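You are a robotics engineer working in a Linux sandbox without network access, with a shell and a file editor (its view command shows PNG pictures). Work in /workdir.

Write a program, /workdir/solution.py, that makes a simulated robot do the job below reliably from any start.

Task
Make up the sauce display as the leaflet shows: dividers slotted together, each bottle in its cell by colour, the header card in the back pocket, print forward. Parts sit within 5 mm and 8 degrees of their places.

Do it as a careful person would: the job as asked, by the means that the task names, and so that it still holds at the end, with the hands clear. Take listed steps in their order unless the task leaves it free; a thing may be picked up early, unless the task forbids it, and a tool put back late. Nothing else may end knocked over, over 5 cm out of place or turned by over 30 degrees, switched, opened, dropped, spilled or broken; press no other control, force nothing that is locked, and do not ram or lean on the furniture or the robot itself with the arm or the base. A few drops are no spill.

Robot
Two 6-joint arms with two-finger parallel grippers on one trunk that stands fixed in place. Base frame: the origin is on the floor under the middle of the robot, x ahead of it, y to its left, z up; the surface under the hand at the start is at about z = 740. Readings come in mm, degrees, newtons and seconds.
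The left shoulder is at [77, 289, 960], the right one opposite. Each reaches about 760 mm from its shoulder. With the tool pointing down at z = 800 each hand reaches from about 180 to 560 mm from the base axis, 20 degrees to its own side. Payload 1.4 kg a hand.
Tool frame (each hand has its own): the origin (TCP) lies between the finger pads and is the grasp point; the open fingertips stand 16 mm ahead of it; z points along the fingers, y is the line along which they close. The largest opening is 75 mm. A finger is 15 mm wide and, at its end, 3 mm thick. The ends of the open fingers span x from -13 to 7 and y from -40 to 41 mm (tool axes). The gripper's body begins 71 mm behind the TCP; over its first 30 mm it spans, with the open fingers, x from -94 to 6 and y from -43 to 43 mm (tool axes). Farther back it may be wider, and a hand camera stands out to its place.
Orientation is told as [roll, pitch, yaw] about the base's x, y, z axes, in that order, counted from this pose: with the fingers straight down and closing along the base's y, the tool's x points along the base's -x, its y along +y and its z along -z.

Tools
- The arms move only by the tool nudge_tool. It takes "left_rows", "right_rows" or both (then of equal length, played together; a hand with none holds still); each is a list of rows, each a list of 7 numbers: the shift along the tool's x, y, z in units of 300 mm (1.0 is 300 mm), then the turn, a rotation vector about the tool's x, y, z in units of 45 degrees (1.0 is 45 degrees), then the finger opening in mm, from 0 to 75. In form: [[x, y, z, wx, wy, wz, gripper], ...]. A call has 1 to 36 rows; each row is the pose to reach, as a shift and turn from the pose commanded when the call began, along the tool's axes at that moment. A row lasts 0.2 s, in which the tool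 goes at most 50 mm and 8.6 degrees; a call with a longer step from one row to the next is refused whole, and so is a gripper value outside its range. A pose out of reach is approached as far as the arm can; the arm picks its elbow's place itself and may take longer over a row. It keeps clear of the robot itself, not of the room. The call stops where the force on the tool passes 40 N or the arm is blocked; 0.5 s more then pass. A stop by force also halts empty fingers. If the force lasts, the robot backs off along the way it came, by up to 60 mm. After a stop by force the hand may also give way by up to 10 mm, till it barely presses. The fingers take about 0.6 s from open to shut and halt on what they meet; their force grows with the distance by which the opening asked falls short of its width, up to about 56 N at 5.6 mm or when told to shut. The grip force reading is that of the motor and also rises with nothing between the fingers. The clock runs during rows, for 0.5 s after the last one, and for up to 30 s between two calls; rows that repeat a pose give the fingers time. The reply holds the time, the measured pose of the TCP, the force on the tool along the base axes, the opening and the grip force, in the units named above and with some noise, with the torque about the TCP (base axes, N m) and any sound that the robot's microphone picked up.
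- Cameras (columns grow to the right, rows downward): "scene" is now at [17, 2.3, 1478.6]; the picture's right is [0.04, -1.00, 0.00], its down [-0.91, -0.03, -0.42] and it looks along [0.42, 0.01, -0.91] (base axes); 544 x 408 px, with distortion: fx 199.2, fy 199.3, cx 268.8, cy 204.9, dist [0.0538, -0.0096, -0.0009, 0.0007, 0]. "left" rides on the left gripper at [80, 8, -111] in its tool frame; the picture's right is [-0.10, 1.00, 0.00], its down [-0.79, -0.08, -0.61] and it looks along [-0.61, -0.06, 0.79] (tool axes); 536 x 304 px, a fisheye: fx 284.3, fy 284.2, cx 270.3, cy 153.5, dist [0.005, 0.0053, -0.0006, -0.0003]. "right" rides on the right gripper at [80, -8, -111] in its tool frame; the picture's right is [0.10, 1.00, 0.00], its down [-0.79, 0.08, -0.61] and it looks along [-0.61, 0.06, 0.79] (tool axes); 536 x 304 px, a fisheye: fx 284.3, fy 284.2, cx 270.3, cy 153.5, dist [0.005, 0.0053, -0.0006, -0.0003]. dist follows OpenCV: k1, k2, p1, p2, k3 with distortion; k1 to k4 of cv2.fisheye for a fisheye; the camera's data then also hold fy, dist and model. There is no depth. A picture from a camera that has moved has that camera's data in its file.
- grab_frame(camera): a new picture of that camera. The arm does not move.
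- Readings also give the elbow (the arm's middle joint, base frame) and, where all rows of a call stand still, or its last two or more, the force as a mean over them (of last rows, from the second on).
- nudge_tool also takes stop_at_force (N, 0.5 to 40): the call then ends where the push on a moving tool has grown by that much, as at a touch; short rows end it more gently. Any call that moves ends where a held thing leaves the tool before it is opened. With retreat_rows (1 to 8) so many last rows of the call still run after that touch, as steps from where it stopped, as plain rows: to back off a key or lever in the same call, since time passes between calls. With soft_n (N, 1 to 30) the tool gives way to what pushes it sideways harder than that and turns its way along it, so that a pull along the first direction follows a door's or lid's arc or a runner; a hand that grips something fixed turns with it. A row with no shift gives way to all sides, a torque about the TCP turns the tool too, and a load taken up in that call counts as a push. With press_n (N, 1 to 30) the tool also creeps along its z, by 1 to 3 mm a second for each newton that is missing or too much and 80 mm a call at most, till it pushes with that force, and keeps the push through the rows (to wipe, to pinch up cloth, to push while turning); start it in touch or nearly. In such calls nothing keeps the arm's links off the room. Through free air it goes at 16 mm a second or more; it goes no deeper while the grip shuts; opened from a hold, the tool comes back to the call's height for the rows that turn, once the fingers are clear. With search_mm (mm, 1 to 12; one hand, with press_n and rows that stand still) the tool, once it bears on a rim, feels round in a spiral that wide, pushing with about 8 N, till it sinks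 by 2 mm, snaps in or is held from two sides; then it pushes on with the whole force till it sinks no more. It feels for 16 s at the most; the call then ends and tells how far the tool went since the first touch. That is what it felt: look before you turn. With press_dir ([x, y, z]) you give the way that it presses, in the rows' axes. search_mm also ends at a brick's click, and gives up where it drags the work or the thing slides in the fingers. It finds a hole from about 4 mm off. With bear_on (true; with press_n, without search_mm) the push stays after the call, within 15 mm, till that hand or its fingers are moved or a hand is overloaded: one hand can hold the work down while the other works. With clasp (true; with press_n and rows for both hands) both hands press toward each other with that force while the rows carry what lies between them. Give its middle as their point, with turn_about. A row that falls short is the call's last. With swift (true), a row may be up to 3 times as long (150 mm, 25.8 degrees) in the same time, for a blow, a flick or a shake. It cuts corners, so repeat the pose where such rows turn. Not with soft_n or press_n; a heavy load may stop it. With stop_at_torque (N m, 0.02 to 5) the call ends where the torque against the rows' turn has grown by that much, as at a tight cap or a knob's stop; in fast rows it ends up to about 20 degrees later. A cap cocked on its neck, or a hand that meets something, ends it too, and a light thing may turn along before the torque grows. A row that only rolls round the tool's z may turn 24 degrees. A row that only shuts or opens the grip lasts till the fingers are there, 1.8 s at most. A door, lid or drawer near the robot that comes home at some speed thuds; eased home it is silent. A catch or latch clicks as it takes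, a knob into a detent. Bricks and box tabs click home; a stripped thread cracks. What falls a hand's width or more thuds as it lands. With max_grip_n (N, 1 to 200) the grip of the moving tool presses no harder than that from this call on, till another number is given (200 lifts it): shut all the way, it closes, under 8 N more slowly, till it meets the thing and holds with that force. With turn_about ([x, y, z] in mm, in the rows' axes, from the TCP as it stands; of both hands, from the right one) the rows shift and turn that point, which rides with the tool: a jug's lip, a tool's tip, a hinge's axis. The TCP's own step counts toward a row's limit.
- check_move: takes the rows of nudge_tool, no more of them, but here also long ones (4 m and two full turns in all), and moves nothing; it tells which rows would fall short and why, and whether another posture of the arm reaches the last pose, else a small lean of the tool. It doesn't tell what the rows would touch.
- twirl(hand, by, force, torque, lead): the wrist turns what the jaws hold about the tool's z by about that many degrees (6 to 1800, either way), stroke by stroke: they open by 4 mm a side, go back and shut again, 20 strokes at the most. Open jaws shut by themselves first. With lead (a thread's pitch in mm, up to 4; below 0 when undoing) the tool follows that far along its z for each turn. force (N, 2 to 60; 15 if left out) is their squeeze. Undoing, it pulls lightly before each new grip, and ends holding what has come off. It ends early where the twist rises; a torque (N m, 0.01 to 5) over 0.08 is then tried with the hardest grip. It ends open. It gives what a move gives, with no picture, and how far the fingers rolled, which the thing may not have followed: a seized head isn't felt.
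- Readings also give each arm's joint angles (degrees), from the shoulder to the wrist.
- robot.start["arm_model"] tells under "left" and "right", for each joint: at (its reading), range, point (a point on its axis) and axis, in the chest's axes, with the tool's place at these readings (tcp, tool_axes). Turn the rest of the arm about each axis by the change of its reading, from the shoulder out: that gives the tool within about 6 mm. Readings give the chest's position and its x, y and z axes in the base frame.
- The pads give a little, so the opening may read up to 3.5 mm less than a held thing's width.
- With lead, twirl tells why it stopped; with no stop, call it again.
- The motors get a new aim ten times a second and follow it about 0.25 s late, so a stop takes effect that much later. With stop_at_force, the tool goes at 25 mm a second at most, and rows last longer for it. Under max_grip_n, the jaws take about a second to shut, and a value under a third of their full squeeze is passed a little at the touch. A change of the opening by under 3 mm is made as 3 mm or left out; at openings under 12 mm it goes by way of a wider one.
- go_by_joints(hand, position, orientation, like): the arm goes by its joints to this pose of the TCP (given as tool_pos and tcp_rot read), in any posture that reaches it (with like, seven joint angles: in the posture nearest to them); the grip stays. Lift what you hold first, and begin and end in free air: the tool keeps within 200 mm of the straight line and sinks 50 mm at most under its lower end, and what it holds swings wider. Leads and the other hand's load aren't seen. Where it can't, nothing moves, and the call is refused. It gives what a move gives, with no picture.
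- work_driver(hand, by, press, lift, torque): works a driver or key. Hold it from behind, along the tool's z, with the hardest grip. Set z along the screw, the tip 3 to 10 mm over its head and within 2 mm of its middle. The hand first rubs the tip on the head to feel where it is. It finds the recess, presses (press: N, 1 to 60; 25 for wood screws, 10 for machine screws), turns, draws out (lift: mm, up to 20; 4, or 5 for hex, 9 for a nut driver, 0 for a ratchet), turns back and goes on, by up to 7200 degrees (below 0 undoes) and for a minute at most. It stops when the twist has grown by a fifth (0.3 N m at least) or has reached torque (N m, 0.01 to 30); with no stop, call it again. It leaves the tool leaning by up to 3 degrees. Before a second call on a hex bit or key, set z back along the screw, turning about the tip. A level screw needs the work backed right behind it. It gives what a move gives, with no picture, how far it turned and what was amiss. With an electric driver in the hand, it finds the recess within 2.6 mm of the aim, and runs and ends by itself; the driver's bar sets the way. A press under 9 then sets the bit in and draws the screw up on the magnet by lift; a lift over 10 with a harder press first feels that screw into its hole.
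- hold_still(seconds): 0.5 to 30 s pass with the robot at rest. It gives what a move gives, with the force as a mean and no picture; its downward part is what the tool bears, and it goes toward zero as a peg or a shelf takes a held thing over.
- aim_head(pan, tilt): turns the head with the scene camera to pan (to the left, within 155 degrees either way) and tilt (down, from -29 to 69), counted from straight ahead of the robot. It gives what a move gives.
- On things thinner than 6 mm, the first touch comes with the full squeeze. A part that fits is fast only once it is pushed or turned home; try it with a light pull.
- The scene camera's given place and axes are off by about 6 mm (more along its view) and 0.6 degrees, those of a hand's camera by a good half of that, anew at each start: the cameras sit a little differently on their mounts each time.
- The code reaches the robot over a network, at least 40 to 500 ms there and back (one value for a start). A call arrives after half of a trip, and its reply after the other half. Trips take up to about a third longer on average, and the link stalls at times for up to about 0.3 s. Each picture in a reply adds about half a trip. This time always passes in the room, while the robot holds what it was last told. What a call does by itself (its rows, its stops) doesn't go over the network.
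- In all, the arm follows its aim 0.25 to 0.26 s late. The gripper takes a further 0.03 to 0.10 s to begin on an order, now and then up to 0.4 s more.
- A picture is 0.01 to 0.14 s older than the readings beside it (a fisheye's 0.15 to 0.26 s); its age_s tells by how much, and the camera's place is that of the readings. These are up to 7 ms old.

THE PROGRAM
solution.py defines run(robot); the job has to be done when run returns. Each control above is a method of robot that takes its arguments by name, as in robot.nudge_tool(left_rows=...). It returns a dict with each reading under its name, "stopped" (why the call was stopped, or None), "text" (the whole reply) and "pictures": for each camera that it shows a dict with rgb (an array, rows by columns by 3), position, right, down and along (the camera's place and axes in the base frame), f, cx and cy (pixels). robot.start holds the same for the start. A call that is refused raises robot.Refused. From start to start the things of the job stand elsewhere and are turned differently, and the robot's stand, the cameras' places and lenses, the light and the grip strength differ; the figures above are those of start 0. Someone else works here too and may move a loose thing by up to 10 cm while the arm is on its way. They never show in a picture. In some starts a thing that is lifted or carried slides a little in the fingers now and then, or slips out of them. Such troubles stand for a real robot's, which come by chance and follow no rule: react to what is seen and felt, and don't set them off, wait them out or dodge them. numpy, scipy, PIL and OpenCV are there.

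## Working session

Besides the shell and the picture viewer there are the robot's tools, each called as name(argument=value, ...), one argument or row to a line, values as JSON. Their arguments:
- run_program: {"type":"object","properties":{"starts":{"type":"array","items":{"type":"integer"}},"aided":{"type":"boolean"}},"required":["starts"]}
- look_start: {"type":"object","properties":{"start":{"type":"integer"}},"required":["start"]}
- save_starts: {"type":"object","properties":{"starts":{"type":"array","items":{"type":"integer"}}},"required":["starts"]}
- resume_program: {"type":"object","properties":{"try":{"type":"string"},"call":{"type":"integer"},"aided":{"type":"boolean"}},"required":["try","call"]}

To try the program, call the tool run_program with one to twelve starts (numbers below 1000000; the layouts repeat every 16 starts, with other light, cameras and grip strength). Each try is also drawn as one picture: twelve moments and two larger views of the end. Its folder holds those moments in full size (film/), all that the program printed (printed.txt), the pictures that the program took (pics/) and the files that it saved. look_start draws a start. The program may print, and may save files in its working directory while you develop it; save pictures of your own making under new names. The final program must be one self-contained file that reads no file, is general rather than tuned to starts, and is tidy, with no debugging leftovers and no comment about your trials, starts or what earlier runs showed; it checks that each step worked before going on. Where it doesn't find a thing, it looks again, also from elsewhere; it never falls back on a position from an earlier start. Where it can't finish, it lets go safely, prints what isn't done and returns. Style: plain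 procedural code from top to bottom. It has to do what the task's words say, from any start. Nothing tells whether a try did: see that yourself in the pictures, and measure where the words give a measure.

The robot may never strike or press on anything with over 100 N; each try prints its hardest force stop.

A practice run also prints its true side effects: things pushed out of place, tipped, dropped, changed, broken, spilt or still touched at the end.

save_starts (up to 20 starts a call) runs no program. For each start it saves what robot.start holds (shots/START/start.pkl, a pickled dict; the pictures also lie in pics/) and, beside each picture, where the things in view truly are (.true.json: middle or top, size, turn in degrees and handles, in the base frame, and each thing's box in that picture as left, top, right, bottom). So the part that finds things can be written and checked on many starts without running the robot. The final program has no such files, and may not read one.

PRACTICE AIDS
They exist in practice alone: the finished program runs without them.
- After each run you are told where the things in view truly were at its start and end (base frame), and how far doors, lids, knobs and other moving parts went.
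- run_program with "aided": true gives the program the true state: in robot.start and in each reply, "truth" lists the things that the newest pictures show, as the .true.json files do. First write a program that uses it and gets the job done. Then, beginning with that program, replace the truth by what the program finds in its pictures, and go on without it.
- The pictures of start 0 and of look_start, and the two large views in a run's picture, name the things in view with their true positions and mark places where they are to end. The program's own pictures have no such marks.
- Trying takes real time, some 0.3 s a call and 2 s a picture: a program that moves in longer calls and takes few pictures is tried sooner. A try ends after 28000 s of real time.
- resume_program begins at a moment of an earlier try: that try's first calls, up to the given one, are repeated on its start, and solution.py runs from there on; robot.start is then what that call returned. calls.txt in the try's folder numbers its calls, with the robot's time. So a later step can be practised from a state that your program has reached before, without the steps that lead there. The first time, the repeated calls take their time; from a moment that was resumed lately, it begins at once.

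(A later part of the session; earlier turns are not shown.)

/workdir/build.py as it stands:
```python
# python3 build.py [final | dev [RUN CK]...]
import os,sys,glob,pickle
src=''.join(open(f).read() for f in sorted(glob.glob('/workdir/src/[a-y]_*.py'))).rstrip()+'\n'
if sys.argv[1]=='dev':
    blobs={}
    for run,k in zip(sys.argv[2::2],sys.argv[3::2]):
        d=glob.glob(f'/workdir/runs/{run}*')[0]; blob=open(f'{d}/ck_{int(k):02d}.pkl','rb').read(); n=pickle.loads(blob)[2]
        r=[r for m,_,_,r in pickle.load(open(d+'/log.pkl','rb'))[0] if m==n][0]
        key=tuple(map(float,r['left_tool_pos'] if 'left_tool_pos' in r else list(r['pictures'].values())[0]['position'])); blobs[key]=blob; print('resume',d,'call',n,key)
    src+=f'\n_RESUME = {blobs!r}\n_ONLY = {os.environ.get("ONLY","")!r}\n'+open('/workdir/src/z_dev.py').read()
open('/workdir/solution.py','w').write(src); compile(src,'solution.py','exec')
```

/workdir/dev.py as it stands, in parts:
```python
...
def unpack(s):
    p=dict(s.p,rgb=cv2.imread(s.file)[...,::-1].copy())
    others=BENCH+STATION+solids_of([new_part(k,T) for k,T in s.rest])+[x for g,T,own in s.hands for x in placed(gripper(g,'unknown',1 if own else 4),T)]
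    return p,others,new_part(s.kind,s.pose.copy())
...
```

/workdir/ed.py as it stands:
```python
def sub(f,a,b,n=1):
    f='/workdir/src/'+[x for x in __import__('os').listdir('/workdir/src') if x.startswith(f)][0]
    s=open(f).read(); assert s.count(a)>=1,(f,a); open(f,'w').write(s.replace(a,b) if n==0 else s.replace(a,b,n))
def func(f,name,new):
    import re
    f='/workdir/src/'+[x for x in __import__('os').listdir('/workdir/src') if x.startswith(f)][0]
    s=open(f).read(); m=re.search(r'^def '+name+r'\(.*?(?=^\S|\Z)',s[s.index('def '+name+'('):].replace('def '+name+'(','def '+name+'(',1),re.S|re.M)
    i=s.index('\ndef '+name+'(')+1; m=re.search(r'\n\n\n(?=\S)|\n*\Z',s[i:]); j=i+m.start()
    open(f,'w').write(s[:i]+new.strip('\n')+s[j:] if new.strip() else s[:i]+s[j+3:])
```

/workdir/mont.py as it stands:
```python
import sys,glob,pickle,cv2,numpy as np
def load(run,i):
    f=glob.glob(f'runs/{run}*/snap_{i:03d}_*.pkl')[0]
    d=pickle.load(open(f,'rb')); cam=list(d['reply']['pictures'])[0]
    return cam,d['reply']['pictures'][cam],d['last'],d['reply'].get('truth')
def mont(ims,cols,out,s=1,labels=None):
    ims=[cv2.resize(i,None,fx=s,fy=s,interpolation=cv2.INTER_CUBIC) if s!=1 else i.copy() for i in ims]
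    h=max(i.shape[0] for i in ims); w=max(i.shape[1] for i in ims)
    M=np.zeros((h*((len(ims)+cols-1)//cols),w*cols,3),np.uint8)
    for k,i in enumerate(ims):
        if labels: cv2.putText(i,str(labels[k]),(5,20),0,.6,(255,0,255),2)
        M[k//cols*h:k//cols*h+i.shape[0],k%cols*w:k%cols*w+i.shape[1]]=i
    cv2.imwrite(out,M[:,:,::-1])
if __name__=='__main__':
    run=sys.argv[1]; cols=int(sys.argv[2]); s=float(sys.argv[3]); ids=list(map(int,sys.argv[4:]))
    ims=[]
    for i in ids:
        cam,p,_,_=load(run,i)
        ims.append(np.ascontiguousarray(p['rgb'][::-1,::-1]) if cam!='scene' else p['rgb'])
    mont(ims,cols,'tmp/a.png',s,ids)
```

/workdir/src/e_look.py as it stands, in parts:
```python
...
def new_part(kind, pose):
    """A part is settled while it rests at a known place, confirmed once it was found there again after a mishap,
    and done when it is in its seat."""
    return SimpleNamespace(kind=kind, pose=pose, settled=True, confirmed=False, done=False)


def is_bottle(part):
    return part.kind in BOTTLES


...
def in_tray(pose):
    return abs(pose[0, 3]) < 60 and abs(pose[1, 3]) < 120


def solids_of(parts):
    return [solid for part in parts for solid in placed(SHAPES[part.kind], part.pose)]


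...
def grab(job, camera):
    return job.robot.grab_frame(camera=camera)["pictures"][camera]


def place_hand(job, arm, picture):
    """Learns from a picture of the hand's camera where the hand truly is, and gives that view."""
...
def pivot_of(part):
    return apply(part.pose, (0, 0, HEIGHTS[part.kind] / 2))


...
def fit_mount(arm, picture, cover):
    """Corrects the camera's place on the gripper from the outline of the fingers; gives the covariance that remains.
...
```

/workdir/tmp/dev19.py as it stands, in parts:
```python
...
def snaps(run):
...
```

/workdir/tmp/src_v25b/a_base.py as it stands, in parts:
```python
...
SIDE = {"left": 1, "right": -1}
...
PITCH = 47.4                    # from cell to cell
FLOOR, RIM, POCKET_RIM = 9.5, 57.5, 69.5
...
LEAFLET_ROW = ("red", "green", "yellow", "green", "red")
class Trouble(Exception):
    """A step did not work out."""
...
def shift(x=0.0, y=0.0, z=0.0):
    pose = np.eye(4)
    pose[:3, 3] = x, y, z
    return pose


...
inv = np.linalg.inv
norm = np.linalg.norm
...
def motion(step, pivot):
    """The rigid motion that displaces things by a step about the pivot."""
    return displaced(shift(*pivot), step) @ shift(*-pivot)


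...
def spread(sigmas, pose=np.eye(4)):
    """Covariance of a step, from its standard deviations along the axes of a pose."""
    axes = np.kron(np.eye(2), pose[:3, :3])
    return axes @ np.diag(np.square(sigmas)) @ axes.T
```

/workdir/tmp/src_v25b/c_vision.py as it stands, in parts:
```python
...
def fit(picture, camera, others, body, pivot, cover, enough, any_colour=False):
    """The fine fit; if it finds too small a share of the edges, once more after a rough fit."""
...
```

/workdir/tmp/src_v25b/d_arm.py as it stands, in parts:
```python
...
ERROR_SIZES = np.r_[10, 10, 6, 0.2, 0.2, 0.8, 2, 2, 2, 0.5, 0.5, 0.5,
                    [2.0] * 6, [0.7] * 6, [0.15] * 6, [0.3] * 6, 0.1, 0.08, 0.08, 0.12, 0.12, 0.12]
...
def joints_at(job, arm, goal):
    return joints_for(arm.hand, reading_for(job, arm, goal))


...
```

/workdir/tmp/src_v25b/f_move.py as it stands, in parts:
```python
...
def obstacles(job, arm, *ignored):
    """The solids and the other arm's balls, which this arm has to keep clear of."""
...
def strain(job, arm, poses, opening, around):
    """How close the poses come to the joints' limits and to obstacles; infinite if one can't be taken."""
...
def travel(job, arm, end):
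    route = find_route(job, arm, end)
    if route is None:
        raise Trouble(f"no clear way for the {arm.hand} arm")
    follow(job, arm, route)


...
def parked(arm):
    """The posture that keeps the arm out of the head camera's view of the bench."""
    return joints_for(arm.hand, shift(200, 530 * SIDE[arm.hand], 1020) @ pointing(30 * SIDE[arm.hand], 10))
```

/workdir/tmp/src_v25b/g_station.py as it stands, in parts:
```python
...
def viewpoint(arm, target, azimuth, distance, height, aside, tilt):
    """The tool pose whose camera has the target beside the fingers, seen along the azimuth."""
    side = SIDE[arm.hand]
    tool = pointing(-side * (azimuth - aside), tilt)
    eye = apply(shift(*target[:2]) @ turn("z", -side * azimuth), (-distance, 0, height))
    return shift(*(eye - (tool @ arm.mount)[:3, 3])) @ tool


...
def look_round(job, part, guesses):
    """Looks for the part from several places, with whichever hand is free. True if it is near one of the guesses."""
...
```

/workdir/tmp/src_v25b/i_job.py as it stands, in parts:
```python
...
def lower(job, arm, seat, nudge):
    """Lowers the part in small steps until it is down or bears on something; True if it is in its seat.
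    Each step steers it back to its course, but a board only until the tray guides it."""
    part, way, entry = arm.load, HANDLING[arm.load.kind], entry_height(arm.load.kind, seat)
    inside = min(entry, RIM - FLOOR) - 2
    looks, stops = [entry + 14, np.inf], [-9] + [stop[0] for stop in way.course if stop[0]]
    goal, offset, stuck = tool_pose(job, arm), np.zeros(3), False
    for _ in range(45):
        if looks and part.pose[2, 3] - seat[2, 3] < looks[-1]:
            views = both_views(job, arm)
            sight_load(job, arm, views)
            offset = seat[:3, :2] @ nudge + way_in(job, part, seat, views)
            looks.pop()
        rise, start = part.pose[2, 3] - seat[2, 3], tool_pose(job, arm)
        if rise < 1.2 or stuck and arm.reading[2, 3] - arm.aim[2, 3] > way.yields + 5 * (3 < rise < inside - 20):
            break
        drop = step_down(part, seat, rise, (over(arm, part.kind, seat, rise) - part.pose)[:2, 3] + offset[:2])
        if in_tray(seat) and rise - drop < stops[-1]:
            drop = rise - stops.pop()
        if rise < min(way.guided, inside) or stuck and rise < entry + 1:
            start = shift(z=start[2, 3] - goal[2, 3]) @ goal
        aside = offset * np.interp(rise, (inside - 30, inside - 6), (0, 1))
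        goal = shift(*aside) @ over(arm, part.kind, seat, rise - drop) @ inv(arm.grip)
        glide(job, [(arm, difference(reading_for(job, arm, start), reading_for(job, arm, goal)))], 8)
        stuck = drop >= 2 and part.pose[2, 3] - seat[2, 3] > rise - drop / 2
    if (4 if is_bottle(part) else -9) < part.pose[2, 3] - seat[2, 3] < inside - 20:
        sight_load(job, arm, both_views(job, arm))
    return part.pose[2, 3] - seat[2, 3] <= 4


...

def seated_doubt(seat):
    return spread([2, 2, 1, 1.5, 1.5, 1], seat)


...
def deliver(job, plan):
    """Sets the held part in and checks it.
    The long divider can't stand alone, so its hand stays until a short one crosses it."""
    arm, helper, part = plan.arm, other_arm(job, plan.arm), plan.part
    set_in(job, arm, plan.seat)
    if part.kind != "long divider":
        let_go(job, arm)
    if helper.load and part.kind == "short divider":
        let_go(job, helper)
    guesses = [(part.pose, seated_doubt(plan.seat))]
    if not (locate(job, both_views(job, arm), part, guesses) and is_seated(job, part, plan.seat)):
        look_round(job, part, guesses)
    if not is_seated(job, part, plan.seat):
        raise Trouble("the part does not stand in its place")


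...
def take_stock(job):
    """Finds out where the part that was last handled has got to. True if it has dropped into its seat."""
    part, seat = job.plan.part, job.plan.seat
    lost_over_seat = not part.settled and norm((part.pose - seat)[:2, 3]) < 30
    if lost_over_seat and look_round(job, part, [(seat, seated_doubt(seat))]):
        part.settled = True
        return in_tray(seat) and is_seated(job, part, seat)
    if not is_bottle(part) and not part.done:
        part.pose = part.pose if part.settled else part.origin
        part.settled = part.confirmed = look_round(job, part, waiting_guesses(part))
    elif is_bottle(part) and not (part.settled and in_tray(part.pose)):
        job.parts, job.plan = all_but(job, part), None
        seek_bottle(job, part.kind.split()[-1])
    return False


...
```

```bash
cd /workdir; python3 - <<'E'
from ed import *
func('g','calibrate','''
def calibrate(job, arm):
    """Shows the hand's camera its fingers and the station, from several sides.
    What is learnt about the arm before the camera's place is known counts as a guess only."""
    cover, sure = spread([2.2, 2.8, 4.2, 0.3, 0.3, 0.3], arm.mount), 0
    for opening, stance in ((75, (25, 240, 340, 0, 25)), (30, (50, 260, 290, 30, 35)), (55, (70, 250, 260, 0, 45)),
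                            (75, (20, 230, 270, 25, 15)), (40, (35, 300, 220, 0, 60))):
        pose = viewpoint(arm, (0, 40 * SIDE[arm.hand]), *stance)
        if strain(job, arm, [pose], 75, obstacles(job, arm)) < 2:
            arm.opening = opening
            travel(job, arm, joints_at(job, arm, pose))
            picture = grab(job, arm.hand)
            cover = fit_mount(arm, picture, cover)
            sure += place_hand(job, arm, picture).sure
            if cover[1, 1] > 1.5:
                arm.cover, sure = np.diag(ERROR_SIZES ** 2), 0
    travel(job, arm, parked(arm))
    if sure < 2:
        raise Trouble(f"the {arm.hand} hand's camera does not make out its fingers and the tray")
''')
E
cat fin.py; ls runs/027_start137; ls runs | tail -70 | tr '\n' ' '; for r in runs/025_*; do python3 fin.py ${r#runs/} 2>&1 | cut -c1-260; done
```

```text
# fin.py RUNPREFIX : end errors from the last truth
import pickle,sys,glob,numpy as np
ROW=("red","green","yellow","green","red"); P=47.45
def errors(d):
    L,st=pickle.load(open(d+'/log.pkl','rb')); org=None; 
    import re
    txt=open(d+'/trace.txt').read()
    ck=sorted(glob.glob(d+'/ck_*.pkl'))
    org=pickle.load(open(d+'/snaps.pkl','rb'))[1]+(0.3,0,0)
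    T=[r['truth'] for n,name,k,r in L if name=='grab_frame' and k['camera']=='scene' and r.get('truth')][-1]
    places=[('long',0,0,44,90)]+[('short',0,P*k,44,0) for k in(-1.5,-.5,.5,1.5)]+[('header',51.2,0,102,90)]+[(ROW[i],x,(2-i)*P,66,None) for x in(P/2,-P/2) for i in range(5)]
    out=[]
    for k,x,y,z,yaw in places:
        c=[t for t in T if t['name'].startswith(k)]
        if not c: out.append((k,np.full(3,99.),99,0)); continue
        t=min(c,key=lambda t:np.linalg.norm(t['centre']-org-(x,y,z))); e=t['centre']-org-(x,y,z)
        out.append((k,e,t['tilt'],0 if yaw is None else (t['yaw']-yaw+90)%180-90))
    return out
if __name__=='__main__':
  for pre in sys.argv[1:]:
    for d in sorted(glob.glob(f'runs/{pre}*')):
        try: E=errors(d)
        except Exception as e: print(d,repr(e)); continue
        n=np.array([np.linalg.norm(e[1]) for e in E])
        print(d[5:],'boards %.1f'%n[:6].max(),'yaw %d'%max(abs(e[3]) for e in E),'tilt %d'%max(e[2] for e in E),'bottles',' '.join('%.1f'%x for x in n[6:]))
calls.txt
film
film.png
pics
printed.txt
solution.py
019_start91 019_start92 019_start94 019_start95 020_start100 020_start101 020_start102 020_start104 020_start105 020_start106 020_start110 020_start111 020_start96 020_start97 020_start98 020_start99 021_start104 021_start106 021_start110 021_start17 021_start70 021_start94 021_start97 022_start16 022_start19 022_start22 022_start25 023_start16 023_start18 023_start19 023_start20 023_start22 023_start30 024_start101 024_start106 024_start20 024_start22 024_start88 024_start9 024_start90 024_start97 025_start112 025_start113 025_start114 025_start115 025_start116 025_start117 025_start118 025_start119 025_start120 025_start121 025_start126 025_start127 026_start112 026_start116 026_start118 026_start121 027_start128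 027_start129 027_start130 027_start131 027_start132 027_start133 027_start134 027_start135 027_start136 027_start137 027_start138 027_start139 028_start134 025_start112 boards 1.1 yaw 1 tilt 0 bottles 0.9 2.0 2.2 2.6 0.9 1.6 0.7 1.6 1.6 1.1
025_start113 boards 2.1 yaw 2 tilt 1 bottles 1.9 2.7 2.0 1.1 1.9 1.0 1.6 1.1 0.7 0.4
025_start114 boards 1.8 yaw 2 tilt 1 bottles 2.0 2.1 1.4 1.5 1.3 1.8 2.1 1.1 1.7 2.0
025_start115 boards 1.2 yaw 1 tilt 0 bottles 2.2 1.1 2.8 0.6 1.3 1.1 1.6 2.5 2.0 1.9
025_start116 boards 2.5 yaw 1 tilt 2 bottles 2.2 2.6 2.2 1.1 1.3 1.8 2.5 1.7 0.7 1.2
025_start117 boards 1.8 yaw 2 tilt 2 bottles 2.2 1.8 2.0 1.7 1.0 1.8 1.7 2.4 0.6 0.6
025_start118 boards 1.1 yaw 2 tilt 0 bottles 1.3 2.5 2.2 1.9 1.5 2.0 1.6 1.4 3.9 0.6
025_start119 boards 1.8 yaw 1 tilt 2 bottles 0.1 2.7 2.2 1.5 0.1 1.0 1.7 0.4 1.7 1.4
025_start120 boards 2.5 yaw 1 tilt 1 bottles 1.3 1.5 1.0 1.8 1.5 1.1 0.7 0.4 1.5 1.0
025_start121 boards 0.9 yaw 0 tilt 0 bottles 1.0 2.7 1.4 1.5 1.3 1.6 1.5 2.5 0.7 1.8
025_start126 boards 1.9 yaw 1 tilt 0 bottles 0.9 1.9 0.0 1.5 1.9 1.1 0.6 2.1 2.8 0.6
025_start127 boards 1.4 yaw 2 tilt 0 bottles 1.3 1.2 1.0 1.5 1.9 1.6 1.7 2.1 2.0 1.8
```

```bash
cd /workdir; cat tr.sh; cat > t65.py <<'E'
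# history of every bottle's true error after it was let go
import pickle,sys,glob,numpy as np,re
ROW=("red","green","yellow","green","red"); P=47.45
steps=[(ROW[i],x,(2-i)*P) for x in (P/2,-P/2) for i in (2,1,3,0,4)]
out=[]
for pre in sys.argv[1:]:
  for d in sorted(glob.glob(f'runs/{pre}*')):
    try: L,st=pickle.load(open(d+'/log.pkl','rb')); org=pickle.load(open(d+'/snaps.pkl','rb'))[1]+(0.3,0,0)
    except Exception: continue
    cks=[int(m) for m in re.findall(r'\[(\d+)\] ===== ck',open(d+'/trace.txt').read())]
    if len(cks)!=16: continue
    for j,(k,x,y) in enumerate(steps):
        H=[]
        for n,name,kw,r in L:
            if n>cks[6+j] and name=='grab_frame' and kw['camera']=='scene' and r.get('truth'):
                c=[t['centre']-org-(x,y,66) for t in r['truth'] if t['name'].startswith(k)]
                e=min(c,key=np.linalg.norm) if c else np.full(3,99)
                if np.linalg.norm(e)<15: H.append(e[:2])
        if H: out.append((np.linalg.norm(H[-1]),d[5:],j,H[0],H[-1]))
out.sort(key=lambda o:-o[0]); print(len(out)); np.set_printoptions(precision=1,suppress=True)
for o in out[:14]: print('%.1f'%o[0],*o[1:])
F=np.array([o[3] for o in out]);E=np.array([o[4] for o in out]);J=np.array([o[2] for o in out])
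for j in range(10): print(j,F[J==j].mean(0),F[J==j].std(0),E[J==j].mean(0),E[J==j].std(0))
E
python3 t65.py 019 020 021 023 024 025
```

```text
#!/bin/bash
# tr.sh RUN FROM TO : compact trace between call numbers;  tr.sh RUN : plans and troubles
d=$(ls -d runs/$1* | head -1)
if [ -z "$2" ]; then grep 'TROUBLE\|=====' $d/trace.txt | sed -E 's/ real.*//; s/===== //' | cut -c1-90 | tr '\n' ';'; echo; exit; fi
awk -v a=$2 -v b=$3 '{n=substr($1,2)+0} n>=a && n<=b' $d/trace.txt | grep -v '  look \|survey' | sed -E 's/ +/ /g; s/\[ /[/g; s/ t[0-9.]+ / /; s/ F\[[^]]*\]//; s/ at \[[^]]*\](.*foot)/\1/; s/(lag \[[^ ]+ [^ ]+ [^ ]+) [^]]*\]/\1]/; s/(short|long) divider|header card//; s/est-true/e/' | cut -c1-${W:-190}
390
4.1 020_start96 1 [2.  3.5] [2.  3.5]
3.9 019_start95 4 [-0.   3.9] [-0.   3.9]
3.9 025_start118 7 [-1.6 -3.5] [-1.6 -3.5]
3.9 020_start106 5 [ 1.4 -3. ] [ 2.4 -3. ]
3.4 020_start104 7 [2.4 2.5] [2.4 2.5]
3.4 019_start94 2 [-2.  -1.5] [-3.  -1.5]
3.2 020_start101 0 [ 1. -3.] [ 1. -3.]
3.1 019_start89 2 [2.  2.5] [2.  2.5]
3.1 019_start89 8 [ 2.4 -1.9] [ 2.4 -1.9]
3.1 023_start19 3 [ 1.  -2.9] [ 1.  -2.9]
3.0 020_start96 0 [-0.  3.] [-0.  3.]
3.0 019_start83 9 [-0.6  2.9] [-0.6  2.9]
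2.9 019_start90 3 [-2.   2.1] [-2.   2.1]
2.9 023_start20 4 [-0.   2.9] [-0.   2.9]
0 [ 0.3 -0.7] [1.1 1.4] [ 0.2 -0.7] [1.1 1.4]
1 [-0.1 -0.8] [1.1 1.4] [-0.1 -0.8] [1.1 1.4]
2 [0.3 0.8] [1.  1.4] [0.2 0.8] [1.  1.4]
3 [-0. -1.] [1.1 1.1] [-0.1 -0.9] [1.1 1.1]
4 [0.3 1.1] [1. 1.] [0.3 1. ] [0.9 1. ]
5 [0.5 0.4] [1.1 1.4] [0.5 0.3] [1.1 1.3]
6 [-0.7 -0.6] [1.1 1. ] [-0.7 -0.6] [1. 1.]
7 [0.1 0.3] [1.2 1.2] [0.1 0.3] [1.1 1.2]
8 [-0.5 -0.5] [1.1 0.8] [-0.5 -0.6] [1.1 0.7]
9 [-0.2  0.4] [0.9 0.9] [-0.2  0.4] [1.  0.8]
```

```bash
cd /workdir; cat > t66.py <<'E'
import sys,re,glob,subprocess
for run,j in zip(sys.argv[1::2],sys.argv[2::2]):
    L=open(glob.glob(f'runs/{run}*')[0]+'/trace.txt').read().split('===== ck')[6+int(j)].split('\n')
    i=max(k for k,l in enumerate(L) if '-- let_go' in l); a=int(L[i].split(']')[0][1:])
    print(run,[l for l in L if 'plan' in l][-1][:170]); print(subprocess.run(['./tr.sh',run,str(a-9),str(a+5)],capture_output=True,text=True).stdout)
E
python3 t66.py 020_start96 1 019_start95 4 025_start118 7 020_start106 5
```

```text
020_start96 [304] plan green left cost 0.57 hold [  0.   0. 105.] tilt 39 angle 15 skew 0 part [ 37.5 392.    0. ] seat [23.7 47.4  9.5]
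[329] L n3 lag [2.9 -2.8 1.4] gap 24.1 foot [24. 48.5 63.9]
[330] L n3 lag [2.6 -2.3 1.5] gap 24.1 foot [24.4 47.8 58.1]
[331] L n3 lag [3.4 -2. 2.] gap 24.1 foot [22.8 47.8 52.2]
[332] L n3 lag [3.9 -2.2 2.7] gap 24.1 foot [23. 48.6 46. ]
[333] L n3 lag [4.9 -2.2 4.1] gap 24.1 foot [22.9 47.9 39.1]
[334] L n4 lag [5. -3.3 3.6] gap 24.1 foot [23.6 48.9 30.6]
[335] L n4 lag [5.7 -4. 3.] gap 24.1 foot [22.8 48.4 22.3]
[336] L n4 lag [5.7 -3.8 2.6] gap 24.1 foot [23.3 47.3 13.7]
[337] L n3 lag [6. -3.5 0.] gap 24.1 foot [23.1 47.2 10.8]
[338] L n3 lag [4.9 -1.1 -2.9] gap 24.1 foot [25.4 43.5 10.8]
[338] -- let_go
[339] L n2 at [26.7 40.8 114.5] lag [2.9 0. -3.4] gap 40.1 
[340] L n7 at [26.6 40.9 153.6] lag [0.2 -0.5 5.8] gap 40.1 
[342] part green L89/0.34 R45/0.62 foot [25. 43.9 11.1] up [-0.6 1.4] yaw 15 e [-1.6 -5.7 1. ] tilt 0 yaw -108.0
[342] ===== ck 8 green real 688s
[343] L n29 at [-263. 525.8 280.7] lag [-1.3 0.5 0.6] gap 40.1 

019_start95 [468] plan red right cost 0.63 hold [  0.   0. 105.] tilt 32 angle 30 skew 0 part [   8.4 -245.8    0. ] seat [ 23.7 -94.8   9.5]
[492] R n3 lag [1.7 2.7 5.8] gap 24.1 foot [26. -94.6 62.6]
[493] R n3 lag [1.8 2.3 2.6] gap 24.1 foot [24.7 -93.6 60.2]
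[494] R n3 lag [3.1 3.3 5.6] gap 24.1 foot [22.8 -94.9 51.8]
[495] R n3 lag [2.5 3. 2.6] gap 24.1 foot [25.3 -93.9 49.2]
[496] R n3 lag [1.7 2.7 2.9] gap 24.1 foot [26. -93.5 43.4]
[497] R n4 lag [2. 2.9 4.5] gap 24.1 foot [23.5 -94.8 32.8]
[498] R n4 lag [1.5 2.4 2.4] gap 24.1 foot [24.6 -93.8 25.9]
[499] R n4 lag [2. 2.4 2.3] gap 24.1 foot [22.9 -95.4 17. ]
[500] R n3 lag [1.3 1.9 2.9] gap 24.1 foot [24.4 -94.3 10.9]
[501] R n3 lag [1.4 0.8 0.8] gap 24.1 foot [24.1 -93.3 10.1]
[501] -- let_go
[502] R n2 at [25.3 -90.6 119.7] lag [0.4 0.6 0.4] gap 40.0 
[503] R n6 at [25.2 -91.2 160.4] lag [-0.1 0.7 4.3] gap 40.0 
[505] part red R91/0.81 L78/0.86 foot [23.7 -91. 9.7] up [-0.1 -0.5] yaw 165 e [-0.4 -0.5 -0.3] tilt 0 yaw -40.0
[505] ===== ck 11 yellow real 1160s
[506] L n19 at [-266.7 431.6 279.6] lag [-0.7 -0.8 0.6] gap 75.1 

025_start118 [569] plan green right cost 1.61 hold [  0.   0. 105.] tilt 46 angle 45 skew 0 part [ -44.2 -365.6   -0. ] seat [-23.7 -47.4   9.5]
[594] R n3 lag [5.3 2.2 4.2] gap 23.1 foot [-24. -47.8 65.5]
[595] R n3 lag [5.3 2.4 3.9] gap 23.1 foot [-23.9 -47.8 60.3]
[596] R n3 lag [5.2 1.5 5.9] gap 23.1 foot [-23.4 -46.6 52.8]
[597] R n3 lag [4.8 1. 3.7] gap 23.1 foot [-23.2 -47.6 49.5]
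[598] R n3 lag [3.9 1.5 3.] gap 23.1 foot [-22.9 -48.7 44.7]
[599] R n4 lag [3.6 1.5 2.4] gap 23.1 foot [-23.5 -48.1 36.3]
[600] R n4 lag [2.8 2.7 2.2] gap 23.1 foot [-22.8 -48.6 27.5]
[601] R n4 lag [3.2 2.8 2.2] gap 23.1 foot [-23.5 -47. 18.6]
[602] R n3 lag [3.2 2.5 3.2] gap 23.1 foot [-23.9 -47. 12.1]
[603] R n3 lag [2.8 2.2 1.9] gap 23.1 foot [-23.4 -47. 9.3]
[603] -- let_go
[604] R n2 at [-23.8 -47.9 110.4] lag [1.8 1.5 2.1] gap 40.3 
[605] R n6 at [-25.8 -50. 148.1] lag [1.8 2.2 7.] gap 40.3 
[607] part green R82/0.85 L44/0.55 foot [-23.7 -48.6 9.3] up [-0.6 -1.1] yaw 135 e [0.7 1.2 -0.8] tilt 0 yaw -135.0
[607] ===== ck 14 red real 1140s
[608] L n27 at [-364.9 528.8 282.4] lag [-0.6 -0.1 0.1] gap 74.9 

020_start106 [542] plan yellow right cost 1.10 hold [  0.   0. 105.] tilt 46 angle 75 skew 0 part [-112.4 -263.4    0. ] seat [-23.7   0.    9.5]
[566] R n3 lag [3.6 1.6 2.8] gap 24.0 foot [-21.9 -0.3 67.9]
[567] R n3 lag [2.8 2.5 2.4] gap 24.0 foot [-22.5 -2.6 62.8]
[568] R n3 lag [3.1 3. 4.3] gap 24.0 foot [-24.6 -2.4 55.4]
[569] R n3 lag [2.4 2.8 3.1] gap 24.0 foot [-23.1 -1.5 51.1]
[570] R n3 lag [3. 4.9 8.1] gap 24.0 foot [-24.7 -4. 40.7]
[571] R n4 lag [2.2 3.8 2.4] gap 24.0 foot [-22.5 0.9 37.5]
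[572] R n4 lag [2.7 3.3 3.7] gap 24.0 foot [-23.1 1.4 27.2]
[573] R n4 lag [1.7 3. 2.5] gap 24.0 foot [-22.4 0.9 19.4]
[574] R n3 lag [1.8 3.7 3.6] gap 24.0 foot [-23.5 -1.1 12.8]
[575] R n3 lag [1.8 4.1 0.9] gap 24.0 foot [-23.5 -0.8 10.7]
[575] -- let_go
[576] R n2 at [-22.7 2.4 117. ] lag [-0.8 0.3 -2.5] gap 40.0 
[577] R n6 at [-23. 1.9 156. ] lag [0.1 1. 6.1] gap 40.0 
[579] part yellow R58/0.93 L80/0.89 foot [-21.7 -1.8 10. ] up [-0.3 -0.5] yaw 120 e [-0. 0.8 -0. ] tilt 0 yaw -162.0
[579] ===== ck 12 green real 1290s
[580] L n15 at [-262. 378.3 277.1] lag [-1.7 0.6 1.1] gap 75.0 
```

```bash
cd /workdir; cat > t67.py <<'E'
from dev import *
res=[]
for d in sorted(glob.glob('runs/02[045]_*'))[int(sys.argv[1])::2]:
    try: S=snaps(d[5:])
    except Exception as e: continue
    for a,b in zip(S,S[1:]):
        if a.kind in LEAFLET_ROW and abs(a.args[0][0,0]-4)<1e-6 and abs(a.args[0][2,2]-1)<1e-6 and in_tray(a.pose) and b.n==a.n and b.file!=a.file:
            T=[np.array(t['centre'])-a.org-(0.3,0,0) for t in a.truth if t['name'].startswith(a.kind)]
            if not T: continue
            t=min(T,key=lambda c:norm(c[:2]-a.pose[:2,3]))
            if norm(t[:2]-a.pose[:2,3])>12: continue
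            seat=shift(np.sign(a.pose[0,3])*PITCH/2,round(a.pose[1,3]/PITCH)*PITCH,FLOOR)
            row=[t[:2]-seat[:2,3]]
            U=[(unpack(s),s) for s in (a,b)]
            for pose,cover in ((a.pose,a.args[0]),(seat,spread([3,3,.5,.3,.3,1]))):
                part=new_part(a.kind,pose.copy()); sh=[]
                for (p,others,_),s in U:
                    found = fit(p, s.cam, others, solids_of([part]), pivot_of(part), cover, 0.7, True); sh.append((found.share,found.count))
                    if found.count >= 15 and found.share > 0.45:
                        sight = np.r_[pivot_of(part) - s.cam[:3, 3], 0, 0, 0]
                        view_doubt = spread([0.3, 0.3, 0.3, 0.15, 0.15, 0.15]) + np.outer(sight, sight) * 0.012 ** 2
                        trust = inv(np.eye(6) + found.info @ view_doubt); c2 = inv(inv(cover) + trust @ found.info)
                        part.pose = motion(c2 @ trust @ (inv(cover) + found.info) @ found.step, pivot_of(part)) @ part.pose; cover=c2
                row.append(np.r_[pivot_of(part)[:2]-t[:2],(sum(x*c for x,c in sh)+3)/(sum(c for x,c in sh)+4)])
            res.append(np.hstack(row))
np.save(f'tmp/r{sys.argv[1]}.npy',res)
E
python3 t67.py 0 & python3 t67.py 1; wait; python3 - <<'E'
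import numpy as np
np.set_printoptions(precision=2,suppress=True)
R=np.vstack([np.load(f'/workdir/tmp/r{i}.npy') for i in (0,1)]); print(len(R))
for k in (2,5):
    e=R[:,k:k+2]; n=np.linalg.norm(e,axis=1); print(e.mean(0),e.std(0),np.percentile(n,[50,90,99,100]),np.percentile(R[:,k+2],[1,10,50]),'slope',(e*R[:,:2]).sum()/(R[:,:2]**2).sum())
    m=np.linalg.norm(e+R[:,:2],axis=1); print('flagged',[(t,(m>t).sum()) for t in (3,3.4,3.8)])
print(R[np.argsort(-np.linalg.norm(R[:,:2],axis=1))[:8]])
E
```

```text
237
[0.32 0.14] [0.37 0.61] [0.59 1.03 1.46 5.81] [0.62 0.72 0.82] slope -0.19572021245032611
flagged [(3, np.int64(3)), (3.4, np.int64(1)), (3.8, np.int64(0))]
[0.21 0.05] [0.36 0.43] [0.5  0.91 1.19 1.29] [0.62 0.72 0.83] slope -0.1854177472264182
flagged [(3, np.int64(4)), (3.4, np.int64(3)), (3.8, np.int64(1))]
[[ 2.    3.6  -1.27 -5.66  0.44 -0.07 -0.77  0.78]
 [-1.6  -3.6   0.99  1.25  0.75  0.17  0.07  0.79]
 [ 2.4   2.4   0.36 -0.06  0.71  0.33 -0.26  0.75]
 [ 1.4  -3.    0.3   0.76  0.9   0.37  0.68  0.9 ]
 [ 1.   -3.    0.09  0.63  0.87 -0.18  0.72  0.92]
 [-1.6   2.6   0.66 -0.83  0.68  0.4  -1.09  0.61]
 [ 0.   -3.    0.32  1.27  0.89  0.2   1.28  0.93]
 [ 0.    3.    0.29 -0.97  0.86  0.3  -0.86  0.88]]
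```

```bash
cd /workdir; python3 - <<'E'
from ed import *
func('i','seated_doubt','''
def seated_guesses(part, seat, pose):
    """Where a part may be that has gone into its seat and is thought to be at a pose. A bottle mostly stands flat."""
    flat = [(seat, spread([3, 3, 0.5, 0.3, 0.3, 1]))] * is_bottle(part)
    return flat + [(pose, spread([2, 2, 1, 1.5, 1.5, 1], seat))]
''')
sub('i','guesses = [(part.pose, seated_doubt(plan.seat))]','guesses = seated_guesses(part, plan.seat, part.pose)')
sub('i','look_round(job, part, [(seat, seated_doubt(seat))])','look_round(job, part, seated_guesses(part, seat, seat))')
sub('i','''    looks, stops = [entry + 14, np.inf], [-9] + [stop[0] for stop in way.course if stop[0]]
''','''    looks = [17] * (is_bottle(part) and in_tray(seat)) + [entry + 14, np.inf]
    stops = [-9] + [stop[0] for stop in way.course if stop[0]]
''')
E
grep -n seated_doubt src/*; python3 build.py dev
```

```text
(no output)
```

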